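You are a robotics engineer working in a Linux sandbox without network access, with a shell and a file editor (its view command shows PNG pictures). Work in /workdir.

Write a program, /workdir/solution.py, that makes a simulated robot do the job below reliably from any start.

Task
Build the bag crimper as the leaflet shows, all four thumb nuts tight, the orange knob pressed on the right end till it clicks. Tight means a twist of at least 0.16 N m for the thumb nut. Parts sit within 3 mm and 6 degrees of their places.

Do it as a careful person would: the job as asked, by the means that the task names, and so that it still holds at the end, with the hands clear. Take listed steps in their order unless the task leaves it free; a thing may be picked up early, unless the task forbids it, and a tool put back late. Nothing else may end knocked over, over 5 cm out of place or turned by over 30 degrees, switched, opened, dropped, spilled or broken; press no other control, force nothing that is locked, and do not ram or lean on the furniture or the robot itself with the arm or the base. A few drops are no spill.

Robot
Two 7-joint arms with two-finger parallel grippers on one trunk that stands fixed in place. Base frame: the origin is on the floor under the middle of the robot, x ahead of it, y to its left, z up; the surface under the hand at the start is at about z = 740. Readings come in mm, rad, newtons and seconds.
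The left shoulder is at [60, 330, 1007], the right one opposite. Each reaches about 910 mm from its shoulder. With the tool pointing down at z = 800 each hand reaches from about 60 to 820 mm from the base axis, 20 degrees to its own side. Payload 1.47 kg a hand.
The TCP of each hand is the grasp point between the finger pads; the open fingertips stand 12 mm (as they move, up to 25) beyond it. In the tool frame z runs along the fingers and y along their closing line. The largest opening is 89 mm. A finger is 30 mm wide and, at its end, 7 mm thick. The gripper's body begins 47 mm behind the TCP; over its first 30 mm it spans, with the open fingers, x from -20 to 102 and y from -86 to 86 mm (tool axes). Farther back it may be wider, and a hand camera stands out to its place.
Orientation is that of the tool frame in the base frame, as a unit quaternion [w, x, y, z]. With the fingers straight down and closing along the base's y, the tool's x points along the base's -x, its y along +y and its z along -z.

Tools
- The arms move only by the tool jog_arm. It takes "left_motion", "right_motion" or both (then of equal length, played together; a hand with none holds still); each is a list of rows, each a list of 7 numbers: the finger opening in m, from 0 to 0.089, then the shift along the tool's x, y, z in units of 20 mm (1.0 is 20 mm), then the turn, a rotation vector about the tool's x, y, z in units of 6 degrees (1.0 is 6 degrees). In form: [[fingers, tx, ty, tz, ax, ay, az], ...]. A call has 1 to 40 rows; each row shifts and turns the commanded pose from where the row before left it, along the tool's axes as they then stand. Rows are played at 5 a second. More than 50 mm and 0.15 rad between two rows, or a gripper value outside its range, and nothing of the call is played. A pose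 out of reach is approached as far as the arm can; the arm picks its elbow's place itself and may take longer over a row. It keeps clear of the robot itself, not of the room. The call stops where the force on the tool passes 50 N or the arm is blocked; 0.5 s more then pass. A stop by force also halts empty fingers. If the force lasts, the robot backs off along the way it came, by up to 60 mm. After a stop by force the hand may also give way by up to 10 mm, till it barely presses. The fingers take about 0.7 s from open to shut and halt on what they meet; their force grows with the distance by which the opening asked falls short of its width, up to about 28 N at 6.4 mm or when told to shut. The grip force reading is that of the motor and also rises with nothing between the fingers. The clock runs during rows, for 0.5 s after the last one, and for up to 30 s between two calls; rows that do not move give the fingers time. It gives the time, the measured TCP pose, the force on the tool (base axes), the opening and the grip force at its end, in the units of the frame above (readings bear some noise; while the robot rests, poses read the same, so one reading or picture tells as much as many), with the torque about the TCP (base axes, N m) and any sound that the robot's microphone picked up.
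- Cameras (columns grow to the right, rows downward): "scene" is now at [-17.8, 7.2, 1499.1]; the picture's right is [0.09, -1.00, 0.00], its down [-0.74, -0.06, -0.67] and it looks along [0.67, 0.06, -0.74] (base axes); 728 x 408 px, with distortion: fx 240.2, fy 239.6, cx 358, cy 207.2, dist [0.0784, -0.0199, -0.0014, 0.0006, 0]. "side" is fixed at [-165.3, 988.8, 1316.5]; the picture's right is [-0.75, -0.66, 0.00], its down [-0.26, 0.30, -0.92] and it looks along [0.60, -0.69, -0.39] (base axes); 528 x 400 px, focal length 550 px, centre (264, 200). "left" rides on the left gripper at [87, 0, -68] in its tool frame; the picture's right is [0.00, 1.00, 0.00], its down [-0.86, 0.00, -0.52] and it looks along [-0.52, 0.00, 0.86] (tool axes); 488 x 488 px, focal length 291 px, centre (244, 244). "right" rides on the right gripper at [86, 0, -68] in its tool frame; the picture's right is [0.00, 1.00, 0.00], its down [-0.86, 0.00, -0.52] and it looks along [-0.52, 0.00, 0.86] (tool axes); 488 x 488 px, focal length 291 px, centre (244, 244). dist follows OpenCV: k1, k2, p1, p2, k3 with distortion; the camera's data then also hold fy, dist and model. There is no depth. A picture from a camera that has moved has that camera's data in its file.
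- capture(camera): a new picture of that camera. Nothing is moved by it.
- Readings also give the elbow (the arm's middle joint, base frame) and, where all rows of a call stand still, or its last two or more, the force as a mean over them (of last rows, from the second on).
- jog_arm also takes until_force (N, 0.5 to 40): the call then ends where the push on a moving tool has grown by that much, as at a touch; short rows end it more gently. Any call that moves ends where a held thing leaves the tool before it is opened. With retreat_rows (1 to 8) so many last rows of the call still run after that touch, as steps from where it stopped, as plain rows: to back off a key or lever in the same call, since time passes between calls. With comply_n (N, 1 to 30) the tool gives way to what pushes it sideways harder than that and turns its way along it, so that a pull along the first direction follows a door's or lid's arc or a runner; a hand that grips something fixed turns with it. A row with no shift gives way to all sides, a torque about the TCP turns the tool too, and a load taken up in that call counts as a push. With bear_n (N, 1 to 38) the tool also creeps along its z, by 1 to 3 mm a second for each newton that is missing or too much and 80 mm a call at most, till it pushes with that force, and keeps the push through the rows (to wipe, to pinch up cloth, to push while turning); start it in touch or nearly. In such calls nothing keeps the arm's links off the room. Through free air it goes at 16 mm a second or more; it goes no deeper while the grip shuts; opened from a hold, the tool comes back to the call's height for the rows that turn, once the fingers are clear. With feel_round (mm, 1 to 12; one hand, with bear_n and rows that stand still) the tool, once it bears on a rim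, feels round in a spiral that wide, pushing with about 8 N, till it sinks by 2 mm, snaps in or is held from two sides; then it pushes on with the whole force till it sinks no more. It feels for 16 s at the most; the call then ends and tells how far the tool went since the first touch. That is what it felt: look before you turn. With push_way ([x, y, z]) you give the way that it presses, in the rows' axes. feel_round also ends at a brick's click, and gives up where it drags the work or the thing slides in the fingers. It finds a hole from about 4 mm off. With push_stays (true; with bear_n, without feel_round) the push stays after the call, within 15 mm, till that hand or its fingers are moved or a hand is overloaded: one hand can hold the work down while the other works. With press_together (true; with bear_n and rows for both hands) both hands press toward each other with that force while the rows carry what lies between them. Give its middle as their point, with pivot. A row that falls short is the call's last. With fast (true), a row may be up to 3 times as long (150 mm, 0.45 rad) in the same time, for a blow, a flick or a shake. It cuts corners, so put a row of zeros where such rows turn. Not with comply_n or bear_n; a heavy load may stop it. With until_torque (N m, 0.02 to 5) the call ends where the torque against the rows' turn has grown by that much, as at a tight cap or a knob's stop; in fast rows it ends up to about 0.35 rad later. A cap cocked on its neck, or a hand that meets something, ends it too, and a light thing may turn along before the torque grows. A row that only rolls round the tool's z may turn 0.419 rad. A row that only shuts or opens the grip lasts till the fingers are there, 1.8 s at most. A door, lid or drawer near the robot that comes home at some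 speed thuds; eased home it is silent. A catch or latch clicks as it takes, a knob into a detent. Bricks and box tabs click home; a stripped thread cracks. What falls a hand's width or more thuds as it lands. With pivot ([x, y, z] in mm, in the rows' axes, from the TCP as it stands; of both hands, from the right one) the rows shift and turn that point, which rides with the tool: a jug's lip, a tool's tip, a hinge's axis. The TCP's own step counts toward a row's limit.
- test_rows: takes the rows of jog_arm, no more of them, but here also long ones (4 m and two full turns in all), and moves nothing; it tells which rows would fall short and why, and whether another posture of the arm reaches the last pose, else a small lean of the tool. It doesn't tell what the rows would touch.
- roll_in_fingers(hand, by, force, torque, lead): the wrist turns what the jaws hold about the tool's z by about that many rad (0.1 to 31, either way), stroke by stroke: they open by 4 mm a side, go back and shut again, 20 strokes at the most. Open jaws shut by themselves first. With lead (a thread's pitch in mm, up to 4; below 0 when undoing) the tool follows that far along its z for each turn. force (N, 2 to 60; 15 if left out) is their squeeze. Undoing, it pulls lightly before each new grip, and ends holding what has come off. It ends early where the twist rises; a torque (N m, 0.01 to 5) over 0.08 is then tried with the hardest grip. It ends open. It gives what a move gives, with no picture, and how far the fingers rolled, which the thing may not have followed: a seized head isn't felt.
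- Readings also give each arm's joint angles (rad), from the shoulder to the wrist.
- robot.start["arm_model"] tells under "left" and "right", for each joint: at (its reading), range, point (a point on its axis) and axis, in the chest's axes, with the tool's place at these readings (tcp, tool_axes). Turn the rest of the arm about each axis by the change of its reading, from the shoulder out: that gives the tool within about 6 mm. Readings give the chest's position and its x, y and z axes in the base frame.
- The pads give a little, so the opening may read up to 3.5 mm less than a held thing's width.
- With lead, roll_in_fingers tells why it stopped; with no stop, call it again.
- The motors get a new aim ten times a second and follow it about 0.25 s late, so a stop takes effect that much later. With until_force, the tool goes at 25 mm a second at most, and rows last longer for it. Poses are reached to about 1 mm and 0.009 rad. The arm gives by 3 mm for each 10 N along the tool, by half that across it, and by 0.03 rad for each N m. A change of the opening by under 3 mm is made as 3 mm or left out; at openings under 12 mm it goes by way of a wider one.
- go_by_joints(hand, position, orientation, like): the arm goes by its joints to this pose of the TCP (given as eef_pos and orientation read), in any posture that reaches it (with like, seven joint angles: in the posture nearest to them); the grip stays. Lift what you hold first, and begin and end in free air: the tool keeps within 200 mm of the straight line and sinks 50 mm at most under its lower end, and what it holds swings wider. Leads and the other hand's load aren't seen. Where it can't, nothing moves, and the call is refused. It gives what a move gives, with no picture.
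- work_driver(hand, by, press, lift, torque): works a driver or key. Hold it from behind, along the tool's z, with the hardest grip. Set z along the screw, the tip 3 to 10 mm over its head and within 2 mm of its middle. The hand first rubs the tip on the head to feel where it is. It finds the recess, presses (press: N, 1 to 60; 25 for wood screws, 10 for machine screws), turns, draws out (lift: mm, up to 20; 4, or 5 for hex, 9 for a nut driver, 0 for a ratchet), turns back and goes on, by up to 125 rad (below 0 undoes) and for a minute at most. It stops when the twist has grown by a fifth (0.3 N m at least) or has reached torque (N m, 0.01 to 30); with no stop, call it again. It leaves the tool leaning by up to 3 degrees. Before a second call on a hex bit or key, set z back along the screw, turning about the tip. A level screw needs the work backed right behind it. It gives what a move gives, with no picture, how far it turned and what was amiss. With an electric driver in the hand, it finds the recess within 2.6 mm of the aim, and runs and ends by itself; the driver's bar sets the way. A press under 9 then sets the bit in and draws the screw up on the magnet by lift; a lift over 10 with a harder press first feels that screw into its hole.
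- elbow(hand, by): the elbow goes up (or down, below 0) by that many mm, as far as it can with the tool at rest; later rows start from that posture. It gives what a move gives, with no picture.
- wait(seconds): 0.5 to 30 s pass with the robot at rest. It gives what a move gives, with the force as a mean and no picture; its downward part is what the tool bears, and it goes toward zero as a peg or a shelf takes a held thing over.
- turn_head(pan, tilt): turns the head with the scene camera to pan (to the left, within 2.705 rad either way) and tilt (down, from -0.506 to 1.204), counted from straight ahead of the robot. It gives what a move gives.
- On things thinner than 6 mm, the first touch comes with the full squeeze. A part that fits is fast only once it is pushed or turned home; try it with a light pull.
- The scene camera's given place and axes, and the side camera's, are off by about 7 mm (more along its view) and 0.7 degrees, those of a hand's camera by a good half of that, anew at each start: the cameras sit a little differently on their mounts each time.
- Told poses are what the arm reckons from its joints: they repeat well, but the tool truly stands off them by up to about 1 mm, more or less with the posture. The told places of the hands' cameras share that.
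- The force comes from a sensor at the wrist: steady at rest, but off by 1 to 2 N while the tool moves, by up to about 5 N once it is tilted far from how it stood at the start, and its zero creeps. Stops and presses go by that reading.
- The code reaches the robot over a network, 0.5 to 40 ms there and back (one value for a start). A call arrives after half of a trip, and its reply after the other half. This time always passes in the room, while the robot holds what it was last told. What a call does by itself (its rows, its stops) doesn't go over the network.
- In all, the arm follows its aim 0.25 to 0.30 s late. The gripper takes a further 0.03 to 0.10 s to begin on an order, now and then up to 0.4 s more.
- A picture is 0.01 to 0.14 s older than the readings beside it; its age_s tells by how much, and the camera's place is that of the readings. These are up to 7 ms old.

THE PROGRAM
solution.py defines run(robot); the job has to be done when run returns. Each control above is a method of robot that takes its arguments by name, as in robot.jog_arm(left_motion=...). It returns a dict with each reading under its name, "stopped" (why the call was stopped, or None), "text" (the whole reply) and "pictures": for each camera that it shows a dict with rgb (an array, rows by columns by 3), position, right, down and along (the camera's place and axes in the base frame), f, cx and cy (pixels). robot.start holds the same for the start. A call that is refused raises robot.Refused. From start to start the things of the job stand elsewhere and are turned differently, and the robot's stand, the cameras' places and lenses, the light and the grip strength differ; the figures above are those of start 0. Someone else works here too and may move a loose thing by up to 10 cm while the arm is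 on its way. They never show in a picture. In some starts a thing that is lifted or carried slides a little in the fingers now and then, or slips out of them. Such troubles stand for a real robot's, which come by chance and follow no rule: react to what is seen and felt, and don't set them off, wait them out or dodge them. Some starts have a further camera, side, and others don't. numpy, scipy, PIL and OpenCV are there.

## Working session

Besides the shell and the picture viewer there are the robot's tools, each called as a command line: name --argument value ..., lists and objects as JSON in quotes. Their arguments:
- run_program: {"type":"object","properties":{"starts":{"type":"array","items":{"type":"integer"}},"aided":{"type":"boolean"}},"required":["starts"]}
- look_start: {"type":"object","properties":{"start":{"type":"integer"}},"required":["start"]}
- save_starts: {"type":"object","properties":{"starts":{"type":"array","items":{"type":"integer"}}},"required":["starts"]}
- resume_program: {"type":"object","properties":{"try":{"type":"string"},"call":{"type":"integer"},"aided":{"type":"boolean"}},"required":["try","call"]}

Start 0 reads:
t: 0.0
left_eef_pos: [404.7, 225.0, 1069.7]
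left_orientation: [0.0, 0.0, 1.0, 0.0]
left_contact_force: [0.0, 0.0, 0.0]
left_torque: [0.0, 0.0, 0.0]
left_opening: 88.7
left_grip_force: 0.0
left_joint angles: [1.318, -0.614, -0.752, 2.119, -0.405, 1.503, -2.447]
left_elbow: [59.9, 471.9, 1268.9]
right_eef_pos: [439.8, -145.2, 999.0]
right_orientation: [0.001, 0.002, 1.0, 0.001]
right_contact_force: [0.0, 0.0, 0.0]
right_torque: [0.0, 0.0, 0.0]
right_opening: 88.7
right_grip_force: 0.2
right_joint angles: [1.412, -0.288, -0.869, 2.135, -0.234, 1.203, -2.489]
right_elbow: [92.1, -387.1, 1297.9]
chest position: [0.0, -0.0, 1007.0]
chest axes: [[1.0, 0.0, 0.0], [0.0, 1.0, 0.0], [0.0, 0.0, 1.0]]
head pan, tilt: [0.086, 0.833]
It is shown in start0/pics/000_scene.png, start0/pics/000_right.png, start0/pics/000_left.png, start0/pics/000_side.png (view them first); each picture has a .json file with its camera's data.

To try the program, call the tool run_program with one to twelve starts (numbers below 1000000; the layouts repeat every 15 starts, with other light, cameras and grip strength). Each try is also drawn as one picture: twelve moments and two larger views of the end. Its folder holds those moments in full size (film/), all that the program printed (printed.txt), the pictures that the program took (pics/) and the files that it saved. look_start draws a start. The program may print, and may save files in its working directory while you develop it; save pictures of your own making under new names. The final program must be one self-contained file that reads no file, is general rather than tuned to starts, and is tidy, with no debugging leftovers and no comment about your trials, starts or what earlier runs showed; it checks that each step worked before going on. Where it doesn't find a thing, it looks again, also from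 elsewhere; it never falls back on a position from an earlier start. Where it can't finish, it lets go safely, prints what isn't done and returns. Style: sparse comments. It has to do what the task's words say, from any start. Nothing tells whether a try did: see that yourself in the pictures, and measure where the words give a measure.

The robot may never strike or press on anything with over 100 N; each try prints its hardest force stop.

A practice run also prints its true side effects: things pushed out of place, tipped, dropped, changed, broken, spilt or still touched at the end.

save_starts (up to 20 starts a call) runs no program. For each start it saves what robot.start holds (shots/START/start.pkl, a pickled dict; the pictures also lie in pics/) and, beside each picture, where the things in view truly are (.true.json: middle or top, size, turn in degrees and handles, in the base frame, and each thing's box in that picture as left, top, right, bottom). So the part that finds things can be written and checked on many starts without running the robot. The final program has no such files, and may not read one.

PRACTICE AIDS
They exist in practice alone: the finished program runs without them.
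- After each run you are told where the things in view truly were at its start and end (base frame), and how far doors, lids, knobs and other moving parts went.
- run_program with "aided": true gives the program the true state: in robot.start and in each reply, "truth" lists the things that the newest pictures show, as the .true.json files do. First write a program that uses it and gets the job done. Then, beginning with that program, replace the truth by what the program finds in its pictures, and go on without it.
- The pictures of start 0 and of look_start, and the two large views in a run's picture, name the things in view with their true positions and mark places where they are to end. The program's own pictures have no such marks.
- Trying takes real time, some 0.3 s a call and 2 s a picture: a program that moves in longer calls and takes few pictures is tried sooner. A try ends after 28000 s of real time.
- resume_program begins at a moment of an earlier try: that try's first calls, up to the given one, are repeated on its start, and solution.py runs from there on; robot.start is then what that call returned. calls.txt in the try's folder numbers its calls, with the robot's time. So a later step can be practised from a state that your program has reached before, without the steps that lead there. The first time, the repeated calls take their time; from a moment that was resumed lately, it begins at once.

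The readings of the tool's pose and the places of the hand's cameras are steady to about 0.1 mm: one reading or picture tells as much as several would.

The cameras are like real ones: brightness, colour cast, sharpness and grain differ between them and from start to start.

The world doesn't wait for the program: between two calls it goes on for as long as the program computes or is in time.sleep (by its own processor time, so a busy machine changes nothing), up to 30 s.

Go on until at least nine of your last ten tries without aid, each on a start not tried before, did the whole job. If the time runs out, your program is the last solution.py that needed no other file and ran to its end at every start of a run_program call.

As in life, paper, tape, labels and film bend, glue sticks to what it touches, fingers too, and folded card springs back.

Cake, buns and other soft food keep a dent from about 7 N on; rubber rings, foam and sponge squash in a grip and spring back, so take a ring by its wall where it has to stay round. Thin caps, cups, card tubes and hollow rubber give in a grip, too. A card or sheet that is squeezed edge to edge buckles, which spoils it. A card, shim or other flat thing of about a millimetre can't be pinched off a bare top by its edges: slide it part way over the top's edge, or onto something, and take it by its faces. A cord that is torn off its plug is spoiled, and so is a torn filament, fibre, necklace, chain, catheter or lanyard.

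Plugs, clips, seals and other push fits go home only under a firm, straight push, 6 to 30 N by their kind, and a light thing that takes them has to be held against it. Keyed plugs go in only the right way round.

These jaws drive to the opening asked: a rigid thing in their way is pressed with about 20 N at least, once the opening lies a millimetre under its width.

```bash
cd /workdir; ls -laR . | head -50; for f in start0/pics/*.json; do echo $f; cat $f; echo; done; nproc; free -g; python3 -c "import cv2, scipy, numpy; print(cv2.__version__, scipy.__version__, numpy.__version__)"; pip list 2>/dev/null
```

```text
.:
total 16
drwxr-xr-x  4 agent agent 4096 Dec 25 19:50 .
drwxr-xr-x 22 root  root  4096 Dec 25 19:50 ..
drwxr-xr-x  2 agent agent 4096 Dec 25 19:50 pics
drwxr-xr-x  3 agent agent 4096 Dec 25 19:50 start0

./pics:
total 8
drwxr-xr-x 2 agent agent 4096 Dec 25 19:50 .
drwxr-xr-x 4 agent agent 4096 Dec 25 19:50 ..

./start0:
total 12
drwxr-xr-x 3 agent agent 4096 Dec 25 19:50 .
drwxr-xr-x 4 agent agent 4096 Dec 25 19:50 ..
drwxr-xr-x 2 agent agent 4096 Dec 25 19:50 pics

./start0/pics:
total 1308
drwxr-xr-x 2 agent agent   4096 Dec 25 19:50 .
drwxr-xr-x 3 agent agent   4096 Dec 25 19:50 ..
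-rw-r--r-- 1 agent agent    195 Jan  1  1970 000_left.json
-rw-r--r-- 1 agent agent 307090 Jan  1  1970 000_left.png
-rw-r--r-- 1 agent agent    195 Jan  1  1970 000_right.json
-rw-r--r-- 1 agent agent 262094 Jan  1  1970 000_right.png
-rw-r--r-- 1 agent agent    271 Jan  1  1970 000_scene.json
-rw-r--r-- 1 agent agent 401787 Jan  1  1970 000_scene.png
-rw-r--r-- 1 agent agent    197 Jan  1  1970 000_side.json
-rw-r--r-- 1 agent agent 338886 Jan  1  1970 000_side.png
start0/pics/000_left.json
{"position": [318.4, 225.0, 1137.7], "right": [-0.0016, 1.0, -0.0016], "down": [0.8562, 0.0022, 0.5167], "along": [0.5167, -0.0005, -0.8562], "f": 291.0, "cx": 244.0, "cy": 244.0, "age_s": 0.048}
start0/pics/000_right.json
{"position": [353.2, -144.5, 1067.7], "right": [0.0024, 1.0, 0.0007], "down": [0.8558, -0.0024, 0.5175], "along": [0.5175, -0.0006, -0.8558], "f": 291.0, "cx": 244.0, "cy": 244.0, "age_s": 0.029}
start0/pics/000_scene.json
{"position": [-17.8, 7.2, 1499.1], "right": [0.0859, -0.9963, 0.0], "down": [-0.7373, -0.0636, -0.6725], "along": [0.67, 0.0578, -0.7401], "f": 240.2, "cx": 358.0, "cy": 207.2, "fy": 239.6, "dist": [0.0784, -0.0199, -0.0014, 0.0006, 0], "model": "radial", "age_s": 0.022}
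start0/pics/000_side.json
{"position": [-165.3, 988.8, 1316.5], "right": [-0.7539, -0.657, 0.0], "down": [-0.2581, 0.2962, -0.9196], "along": [0.6042, -0.6933, -0.3928], "f": 549.5, "cx": 264.0, "cy": 200.0, "age_s": 0.043}
2
               total        used        free      shared  buff/cache   available
Mem:               3           0           3           0           0           3
Swap:              0           0           0
4.12.0 1.16.1 2.3.5
```

View /workdir/start0/pics/000_scene.png

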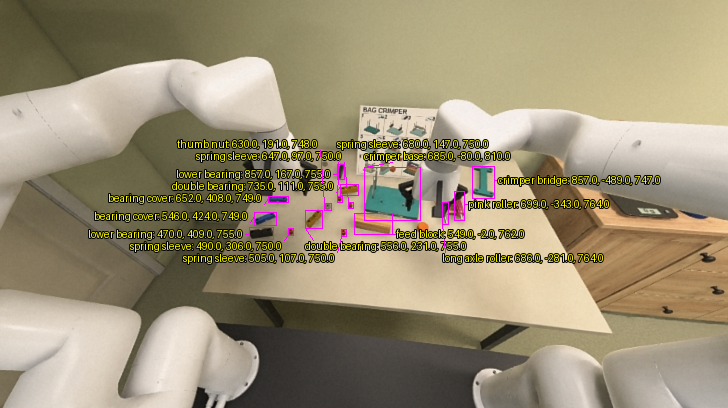

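View /workdir/start0/pics/000_right.png

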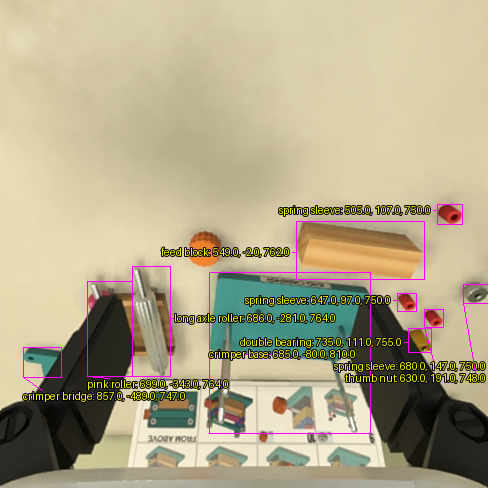

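View /workdir/start0/pics/000_left.png

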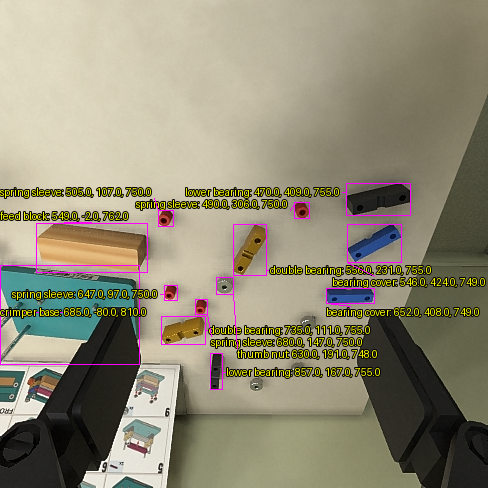

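View /workdir/start0/pics/000_side.png

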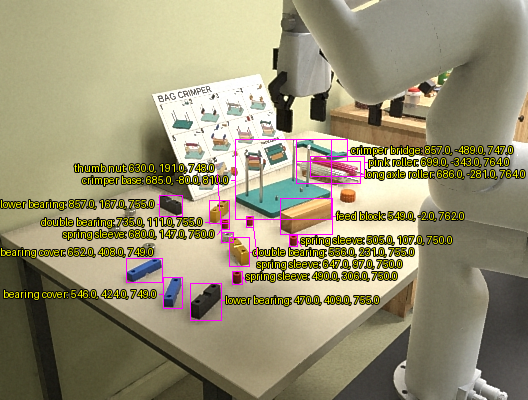

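save_starts --starts '[0,1,2,3,4,5,6,7,8,9,10,11,12,13,14]'

```text
shots/0: start.pkl, pics/000_scene.true.json, pics/000_right.true.json, pics/000_left.true.json, pics/000_side.true.json
shots/1: start.pkl, pics/000_scene.true.json, pics/000_right.true.json, pics/000_left.true.json, pics/000_side.true.json
shots/2: start.pkl, pics/000_scene.true.json, pics/000_right.true.json, pics/000_left.true.json, pics/000_side.true.json
shots/3: start.pkl, pics/000_scene.true.json, pics/000_right.true.json, pics/000_left.true.json, pics/000_side.true.json
shots/4: start.pkl, pics/000_scene.true.json, pics/000_right.true.json, pics/000_left.true.json, pics/000_side.true.json
shots/5: start.pkl, pics/000_scene.true.json, pics/000_right.true.json, pics/000_left.true.json, pics/000_side.true.json
shots/6: start.pkl, pics/000_scene.true.json, pics/000_right.true.json, pics/000_left.true.json, pics/000_side.true.json
shots/7: start.pkl, pics/000_scene.true.json, pics/000_right.true.json, pics/000_left.true.json, pics/000_side.true.json
shots/8: start.pkl, pics/000_scene.true.json, pics/000_right.true.json, pics/000_left.true.json, pics/000_side.true.json
shots/9: start.pkl, pics/000_scene.true.json, pics/000_right.true.json, pics/000_left.true.json, pics/000_side.true.json
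shots/10: start.pkl, pics/000_scene.true.json, pics/000_right.true.json, pics/000_left.true.json, pics/000_side.true.json
shots/11: start.pkl, pics/000_scene.true.json, pics/000_right.true.json, pics/000_left.true.json, pics/000_side.true.json
shots/12: start.pkl, pics/000_scene.true.json, pics/000_right.true.json, pics/000_left.true.json, pics/000_side.true.json
shots/13: start.pkl, pics/000_scene.true.json, pics/000_right.true.json, pics/000_left.true.json, pics/000_side.true.json
shots/14: start.pkl, pics/000_scene.true.json, pics/000_right.true.json, pics/000_left.true.json, pics/000_side.true.json
```

```bash
cd /workdir; ls -R shots/0; for c in scene right left side; do echo $c; cat shots/0/pics/000_$c.true.json; echo; done; python3 -c "
import pickle
d=pickle.load(open('shots/0/start.pkl','rb'))
for k,v in d.items():
    if k=='pictures':
        for c,p in v.items(): print(c,{kk:(vv if kk!='rgb' else vv.shape) for kk,vv in p.items()})
    else: print(k,':',v)
"
```

```text
shots/0:
pics
start.pkl

shots/0/pics:
000_left.json
000_left.png
000_left.true.json
000_right.json
000_right.png
000_right.true.json
000_scene.json
000_scene.png
000_scene.true.json
000_side.json
000_side.png
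000_side.true.json
scene
{"time_s": 0.0, "things": [{"name": "crimper base", "centre": [685.0, -80.0, 810.0], "size": [220.0, 150.0, 140.0], "yaw": -98.0, "tilt": 0, "foot_top_z": [740.0, 880.0], "box": [364, 167, 420, 220]}, {"name": "feed block", "centre": [549.0, -2.0, 762.0], "size": [140.0, 40.0, 44.0], "yaw": -98.0, "tilt": 0, "foot_top_z": [740.0, 784.0], "box": [354, 213, 392, 234]}, {"name": "lower bearing", "centre": [470.0, 409.0, 755.0], "size": [18.0, 76.0, 30.0], "yaw": -165.0, "tilt": 0, "foot_top_z": [740.0, 770.0], "box": [249, 227, 273, 239]}, {"name": "lower bearing", "centre": [857.0, 167.0, 755.0], "size": [18.0, 76.0, 30.0], "yaw": 85.0, "tilt": 0, "foot_top_z": [740.0, 770.0], "box": [337, 164, 344, 179]}, {"name": "double bearing", "centre": [735.0, 111.0, 755.0], "size": [18.0, 76.0, 30.0], "yaw": 21.0, "tilt": 0, "foot_top_z": [740.0, 770.0], "box": [340, 184, 358, 195]}, {"name": "double bearing", "centre": [556.0, 231.0, 755.0], "size": [18.0, 76.0, 30.0], "yaw": -116.0, "tilt": 0, "foot_top_z": [740.0, 770.0], "box": [305, 210, 322, 228]}, {"name": "bearing cover", "centre": [546.0, 424.0, 749.0], "size": [18.0, 76.0, 18.0], "yaw": 37.0, "tilt": 0, "foot_top_z": [740.0, 758.0], "box": [254, 212, 276, 225]}, {"name": "bearing cover", "centre": [652.0, 408.0, 749.0], "size": [18.0, 76.0, 18.0], "yaw": 2.0, "tilt": 0, "foot_top_z": [740.0, 758.0], "box": [268, 196, 288, 202]}, {"name": "long axle roller", "centre": [686.0, -281.0, 764.0], "size": [29.0, 29.0, 220.0], "yaw": -89.0, "tilt": 90, "foot_top_z": [749.0, 778.0], "box": [442, 202, 448, 224]}, {"name": "pink roller", "centre": [699.0, -343.0, 764.0], "size": [29.0, 29.0, 196.0], "yaw": -89.0, "tilt": 90, "foot_top_z": [749.0, 778.0], "box": [454, 191, 464, 220]}, {"name": "spring sleeve",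 "centre": [490.0, 306.0, 750.0], "size": [18.0, 18.0, 20.0], "yaw": 78.0, "tilt": 0, "foot_top_z": [740.0, 760.0], "box": [288, 228, 293, 235]}, {"name": "spring sleeve", "centre": [647.0, 97.0, 750.0], "size": [18.0, 18.0, 20.0], "yaw": 158.0, "tilt": 0, "foot_top_z": [740.0, 760.0], "box": [348, 202, 353, 208]}, {"name": "spring sleeve", "centre": [680.0, 147.0, 750.0], "size": [18.0, 18.0, 20.0], "yaw": -114.0, "tilt": 0, "foot_top_z": [740.0, 760.0], "box": [337, 196, 342, 202]}, {"name": "spring sleeve", "centre": [505.0, 107.0, 750.0], "size": [18.0, 18.0, 20.0], "yaw": -149.0, "tilt": 0, "foot_top_z": [740.0, 760.0], "box": [341, 229, 346, 236]}, {"name": "crimper bridge", "centre": [857.0, -489.0, 747.0], "size": [194.0, 80.0, 14.0], "yaw": -13.0, "tilt": 0, "foot_top_z": [740.0, 754.0], "box": [472, 166, 494, 198]}, {"name": "thumb nut", "centre": [630.0, 191.0, 748.0], "size": [28.0, 28.0, 16.0], "yaw": -11.0, "tilt": 0, "foot_top_z": [740.0, 756.0], "box": [324, 203, 331, 210]}]}
right
{"time_s": 0.0, "things": [{"name": "crimper base", "centre": [685.0, -80.0, 810.0], "size": [220.0, 150.0, 140.0], "yaw": -98.0, "tilt": 0, "foot_top_z": [740.0, 880.0], "box": [209, 272, 370, 433]}, {"name": "feed block", "centre": [549.0, -2.0, 762.0], "size": [140.0, 40.0, 44.0], "yaw": -98.0, "tilt": 0, "foot_top_z": [740.0, 784.0], "box": [296, 221, 424, 279]}, {"name": "lower bearing", "centre": [470.0, 409.0, 755.0], "size": [18.0, 76.0, 30.0], "yaw": -165.0, "tilt": 0, "foot_top_z": [740.0, 770.0]}, {"name": "lower bearing", "centre": [857.0, 167.0, 755.0], "size": [18.0, 76.0, 30.0], "yaw": 85.0, "tilt": 0, "foot_top_z": [740.0, 770.0]}, {"name": "double bearing", "centre": [735.0, 111.0, 755.0], "size": [18.0, 76.0, 30.0], "yaw": 21.0, "tilt": 0, "foot_top_z": [740.0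, 770.0], "box": [408, 328, 431, 352]}, {"name": "double bearing", "centre": [556.0, 231.0, 755.0], "size": [18.0, 76.0, 30.0], "yaw": -116.0, "tilt": 0, "foot_top_z": [740.0, 770.0]}, {"name": "bearing cover", "centre": [546.0, 424.0, 749.0], "size": [18.0, 76.0, 18.0], "yaw": 37.0, "tilt": 0, "foot_top_z": [740.0, 758.0]}, {"name": "bearing cover", "centre": [652.0, 408.0, 749.0], "size": [18.0, 76.0, 18.0], "yaw": 2.0, "tilt": 0, "foot_top_z": [740.0, 758.0]}, {"name": "long axle roller", "centre": [686.0, -281.0, 764.0], "size": [29.0, 29.0, 220.0], "yaw": -89.0, "tilt": 90, "foot_top_z": [749.0, 778.0], "box": [132, 266, 170, 376]}, {"name": "pink roller", "centre": [699.0, -343.0, 764.0], "size": [29.0, 29.0, 196.0], "yaw": -89.0, "tilt": 90, "foot_top_z": [749.0, 778.0], "box": [87, 281, 132, 376]}, {"name": "spring sleeve", "centre": [490.0, 306.0, 750.0], "size": [18.0, 18.0, 20.0], "yaw": 78.0, "tilt": 0, "foot_top_z": [740.0, 760.0]}, {"name": "spring sleeve", "centre": [647.0, 97.0, 750.0], "size": [18.0, 18.0, 20.0], "yaw": 158.0, "tilt": 0, "foot_top_z": [740.0, 760.0], "box": [397, 293, 416, 311]}, {"name": "spring sleeve", "centre": [680.0, 147.0, 750.0], "size": [18.0, 18.0, 20.0], "yaw": -114.0, "tilt": 0, "foot_top_z": [740.0, 760.0], "box": [424, 309, 443, 327]}, {"name": "spring sleeve", "centre": [505.0, 107.0, 750.0], "size": [18.0, 18.0, 20.0], "yaw": -149.0, "tilt": 0, "foot_top_z": [740.0, 760.0], "box": [437, 204, 462, 224]}, {"name": "crimper bridge", "centre": [857.0, -489.0, 747.0], "size": [194.0, 80.0, 14.0], "yaw": -13.0, "tilt": 0, "foot_top_z": [740.0, 754.0], "box": [23, 347, 61, 377]}, {"name": "thumb nut", "centre": [630.0, 191.0, 748.0], "size": [28.0, 28.0, 16.0], "yaw": -11.0, "tilt": 0, "foot_top_z": [740.0, 756.0], "box": [463,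 284, 488, 303]}]}
left
{"time_s": 0.0, "things": [{"name": "crimper base", "centre": [685.0, -80.0, 810.0], "size": [220.0, 150.0, 140.0], "yaw": -98.0, "tilt": 0, "foot_top_z": [740.0, 880.0], "box": [0, 265, 139, 364]}, {"name": "feed block", "centre": [549.0, -2.0, 762.0], "size": [140.0, 40.0, 44.0], "yaw": -98.0, "tilt": 0, "foot_top_z": [740.0, 784.0], "box": [36, 223, 147, 272]}, {"name": "lower bearing", "centre": [470.0, 409.0, 755.0], "size": [18.0, 76.0, 30.0], "yaw": -165.0, "tilt": 0, "foot_top_z": [740.0, 770.0], "box": [346, 183, 410, 215]}, {"name": "lower bearing", "centre": [857.0, 167.0, 755.0], "size": [18.0, 76.0, 30.0], "yaw": 85.0, "tilt": 0, "foot_top_z": [740.0, 770.0], "box": [210, 353, 222, 389]}, {"name": "double bearing", "centre": [735.0, 111.0, 755.0], "size": [18.0, 76.0, 30.0], "yaw": 21.0, "tilt": 0, "foot_top_z": [740.0, 770.0], "box": [161, 316, 205, 344]}, {"name": "double bearing", "centre": [556.0, 231.0, 755.0], "size": [18.0, 76.0, 30.0], "yaw": -116.0, "tilt": 0, "foot_top_z": [740.0, 770.0], "box": [233, 224, 266, 275]}, {"name": "bearing cover", "centre": [546.0, 424.0, 749.0], "size": [18.0, 76.0, 18.0], "yaw": 37.0, "tilt": 0, "foot_top_z": [740.0, 758.0], "box": [347, 224, 401, 262]}, {"name": "bearing cover", "centre": [652.0, 408.0, 749.0], "size": [18.0, 76.0, 18.0], "yaw": 2.0, "tilt": 0, "foot_top_z": [740.0, 758.0], "box": [326, 288, 374, 303]}, {"name": "long axle roller", "centre": [686.0, -281.0, 764.0], "size": [29.0, 29.0, 220.0], "yaw": -89.0, "tilt": 90, "foot_top_z": [749.0, 778.0]}, {"name": "pink roller", "centre": [699.0, -343.0, 764.0], "size": [29.0, 29.0, 196.0], "yaw": -89.0, "tilt": 90, "foot_top_z": [749.0, 778.0]}, {"name": "spring sleeve", "centre": [490.0, 306.0, 750.0], "size": [18.0, 18.0, 20.0],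 "yaw": 78.0, "tilt": 0, "foot_top_z": [740.0, 760.0], "box": [294, 202, 309, 218]}, {"name": "spring sleeve", "centre": [647.0, 97.0, 750.0], "size": [18.0, 18.0, 20.0], "yaw": 158.0, "tilt": 0, "foot_top_z": [740.0, 760.0], "box": [164, 285, 177, 300]}, {"name": "spring sleeve", "centre": [680.0, 147.0, 750.0], "size": [18.0, 18.0, 20.0], "yaw": -114.0, "tilt": 0, "foot_top_z": [740.0, 760.0], "box": [195, 299, 207, 314]}, {"name": "spring sleeve", "centre": [505.0, 107.0, 750.0], "size": [18.0, 18.0, 20.0], "yaw": -149.0, "tilt": 0, "foot_top_z": [740.0, 760.0], "box": [158, 210, 173, 226]}, {"name": "crimper bridge", "centre": [857.0, -489.0, 747.0], "size": [194.0, 80.0, 14.0], "yaw": -13.0, "tilt": 0, "foot_top_z": [740.0, 754.0]}, {"name": "thumb nut", "centre": [630.0, 191.0, 748.0], "size": [28.0, 28.0, 16.0], "yaw": -11.0, "tilt": 0, "foot_top_z": [740.0, 756.0], "box": [216, 277, 233, 294]}]}
side
{"time_s": 0.0, "things": [{"name": "crimper base", "centre": [685.0, -80.0, 810.0], "size": [220.0, 150.0, 140.0], "yaw": -98.0, "tilt": 0, "foot_top_z": [740.0, 880.0], "box": [235, 139, 331, 219]}, {"name": "feed block", "centre": [549.0, -2.0, 762.0], "size": [140.0, 40.0, 44.0], "yaw": -98.0, "tilt": 0, "foot_top_z": [740.0, 784.0], "box": [280, 198, 332, 234]}, {"name": "lower bearing", "centre": [470.0, 409.0, 755.0], "size": [18.0, 76.0, 30.0], "yaw": -165.0, "tilt": 0, "foot_top_z": [740.0, 770.0], "box": [190, 283, 221, 320]}, {"name": "lower bearing", "centre": [857.0, 167.0, 755.0], "size": [18.0, 76.0, 30.0], "yaw": 85.0, "tilt": 0, "foot_top_z": [740.0, 770.0], "box": [159, 195, 182, 216]}, {"name": "double bearing", "centre": [735.0, 111.0, 755.0], "size": [18.0, 76.0, 30.0], "yaw": 21.0, "tilt": 0, "foot_top_z": [740.0, 770.0], "box": [209, 200, 229,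 223]}, {"name": "double bearing", "centre": [556.0, 231.0, 755.0], "size": [18.0, 76.0, 30.0], "yaw": -116.0, "tilt": 0, "foot_top_z": [740.0, 770.0], "box": [229, 237, 249, 266]}, {"name": "bearing cover", "centre": [546.0, 424.0, 749.0], "size": [18.0, 76.0, 18.0], "yaw": 37.0, "tilt": 0, "foot_top_z": [740.0, 758.0], "box": [163, 277, 182, 308]}, {"name": "bearing cover", "centre": [652.0, 408.0, 749.0], "size": [18.0, 76.0, 18.0], "yaw": 2.0, "tilt": 0, "foot_top_z": [740.0, 758.0], "box": [126, 258, 162, 282]}, {"name": "long axle roller", "centre": [686.0, -281.0, 764.0], "size": [29.0, 29.0, 220.0], "yaw": -89.0, "tilt": 90, "foot_top_z": [749.0, 778.0], "box": [296, 161, 360, 183]}, {"name": "pink roller", "centre": [699.0, -343.0, 764.0], "size": [29.0, 29.0, 196.0], "yaw": -89.0, "tilt": 90, "foot_top_z": [749.0, 778.0], "box": [310, 156, 364, 176]}, {"name": "spring sleeve", "centre": [490.0, 306.0, 750.0], "size": [18.0, 18.0, 20.0], "yaw": 78.0, "tilt": 0, "foot_top_z": [740.0, 760.0], "box": [232, 271, 242, 284]}, {"name": "spring sleeve", "centre": [647.0, 97.0, 750.0], "size": [18.0, 18.0, 20.0], "yaw": 158.0, "tilt": 0, "foot_top_z": [740.0, 760.0], "box": [246, 216, 253, 227]}, {"name": "spring sleeve", "centre": [680.0, 147.0, 750.0], "size": [18.0, 18.0, 20.0], "yaw": -114.0, "tilt": 0, "foot_top_z": [740.0, 760.0], "box": [221, 219, 229, 229]}, {"name": "spring sleeve", "centre": [505.0, 107.0, 750.0], "size": [18.0, 18.0, 20.0], "yaw": -149.0, "tilt": 0, "foot_top_z": [740.0, 760.0], "box": [289, 235, 297, 246]}, {"name": "crimper bridge", "centre": [857.0, -489.0, 747.0], "size": [194.0, 80.0, 14.0], "yaw": -13.0, "tilt": 0, "foot_top_z": [740.0, 754.0], "box": [296, 139, 347, 161]}, {"name": "thumb nut", "centre": [630.0, 191.0, 748.0], "size": [28.0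, 28.0, 16.0], "yaw": -11.0, "tilt": 0, "foot_top_z": [740.0, 756.0], "box": [221, 232, 233, 242]}]}
stopped : None
text : t: 0.0
left_eef_pos: [404.7, 225.0, 1069.7]
left_orientation: [0.0, 0.0, 1.0, 0.0]
left_contact_force: [0.0, 0.0, 0.0]
left_torque: [0.0, 0.0, 0.0]
left_opening: 88.7
left_grip_force: 0.0
left_joint angles: [1.318, -0.614, -0.752, 2.119, -0.405, 1.503, -2.447]
left_elbow: [59.9, 471.9, 1268.9]
right_eef_pos: [439.8, -145.2, 999.0]
right_orientation: [0.001, 0.002, 1.0, 0.001]
right_contact_force: [0.0, 0.0, 0.0]
right_torque: [0.0, 0.0, 0.0]
right_opening: 88.7
right_grip_force: 0.2
right_joint angles: [1.412, -0.288, -0.869, 2.135, -0.234, 1.203, -2.489]
right_elbow: [92.1, -387.1, 1297.9]
chest position: [0.0, -0.0, 1007.0]
chest axes: [[1.0, 0.0, 0.0], [0.0, 1.0, 0.0], [0.0, 0.0, 1.0]]
head pan, tilt: [0.086, 0.833]
t : 0.0
left_eef_pos : [404.7, 225.0, 1069.7]
left_orientation : [0.0, 0.0, 1.0, 0.0]
left_contact_force : [0.0, 0.0, 0.0]
left_torque : [0.0, 0.0, 0.0]
left_opening : 88.7
left_grip_force : 0.0
left_joint angles : [1.318, -0.614, -0.752, 2.119, -0.405, 1.503, -2.447]
left_elbow : [59.9, 471.9, 1268.9]
right_eef_pos : [439.8, -145.2, 999.0]
right_orientation : [0.001, 0.002, 1.0, 0.001]
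right_contact_force : [0.0, 0.0, 0.0]
right_torque : [0.0, 0.0, 0.0]
right_opening : 88.7
right_grip_force : 0.2
right_joint angles : [1.412, -0.288, -0.869, 2.135, -0.234, 1.203, -2.489]
right_elbow : [92.1, -387.1, 1297.9]
chest position : [0.0, -0.0, 1007.0]
chest axes : [[1.0, 0.0, 0.0], [0.0, 1.0, 0.0], [0.0, 0.0, 1.0]]
head pan, tilt : [0.086, 0.833]
scene {'position': array([ -17.8,    7.2, 1499.1]), 'right': array([ 0.0859, -0.9963,  0.    ]), 'down': array([-0.7373, -0.0636, -0.6725]), 'along': array([ 0.67  ,  0.0578, -0.7401]), 'f': 240.2, 'cx': 358.0, 'cy': 207.2, 'fy': 239.6, 'dist': array([ 0.0784, -0.0199, -0.0014,  0.0006,  0.    ]), 'model': 'radial', 'age_s': 0.022, 'rgb': (408, 728, 3)}
right {'position': array([ 353.2, -144.5, 1067.7]), 'right': array([2.4e-03, 1.0e+00, 7.0e-04]), 'down': array([ 0.8558, -0.0024,  0.5175]), 'along': array([ 5.175e-01, -6.000e-04, -8.558e-01]), 'f': 291.0, 'cx': 244.0, 'cy': 244.0, 'age_s': 0.029, 'rgb': (488, 488, 3)}
left {'position': array([ 318.4,  225. , 1137.7]), 'right': array([-0.0016,  1.    , -0.0016]), 'down': array([0.8562, 0.0022, 0.5167]), 'along': array([ 5.167e-01, -5.000e-04, -8.562e-01]), 'f': 291.0, 'cx': 244.0, 'cy': 244.0, 'age_s': 0.048, 'rgb': (488, 488, 3)}
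side {'position': array([-165.3,  988.8, 1316.5]), 'right': array([-0.7539, -0.657 ,  0.    ]), 'down': array([-0.2581,  0.2962, -0.9196]), 'along': array([ 0.6042, -0.6933, -0.3928]), 'f': 549.5, 'cx': 264.0, 'cy': 200.0, 'age_s': 0.043, 'rgb': (400, 528, 3)}
arm_model : {'left': {'at': [1.31842, -0.61453, -0.75154, 2.11953, -0.40579, 1.50343, -2.44643], 'range': [[-3.05433, 3.05433], [-2.02458, 2.05949], [-3.05433, 3.05433], [-0.05236, 3.15905], [-3.05433, 3.05433], [-1.65806, 3.10669], [-3.05433, 3.05433]], 'point': [[60.0, 330.0, 0.0], [60.0, 330.0, 0.0], [17.8, 493.6, 239.4], [60.4, 472.2, 261.5], [346.1, 273.8, 309.7], [346.1, 273.8, 309.7], [404.5, 225.1, 212.7]], 'axis': [[0.0, 0.0, -1.0], [0.9683, 0.2497, 0.0], [0.144, -0.5583, -0.817], [0.5682, 0.7226, -0.3937], [-0.7663, 0.639, 0.0668], [0.6404, 0.768, 0.0001], [-0.0005, 0.0003, 1.0]], 'slides': [False, False, False, False, False, False, False], 'tcp': [404.6, 225.0, 62.9], 'tool_axes': [[-1.0, -0.0001, -0.0005], [-0.0001, 1.0, -0.0003], [0.0005, -0.0003, -1.0]]}, 'right': {'at': [1.41162, -0.28885, -0.86935, 2.13489, -0.23405, 1.20323, -2.48954], 'range': [[-3.05433, 3.05433], [-2.02458, 2.05949], [-3.05433, 3.05433], [-0.05236, 3.15905], [-3.05433, 3.05433], [-1.65806, 3.10669], [-3.05433, 3.05433]], 'point': [[60.0, -330.0, 0.0], [60.0, -330.0, 0.0], [46.8, -412.4, 280.9], [91.5, -386.7, 290.5], [378.8, -191.5, 238.6], [378.8, -191.5, 238.6], [439.5, -145.5, 141.8]], 'axis': [[0.0, 0.0, 1.0], [-0.9874, 0.1585, 0.0], [-0.0451, -0.2812, 0.9586], [-0.5212, 0.8253, 0.2175], [0.7444, 0.5642, -0.3572], [-0.6038, 0.7971, 0.0009], [0.0013, 0.0021, -1.0]], 'slides': [False, False, False, False, False, False, False], 'tcp': [439.7, -145.2, -8.0], 'tool_axes': [[-1.0, 0.0039, -0.0013], [0.0039, 1.0, 0.0021], [0.0013,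 0.0021, -1.0]]}}
```

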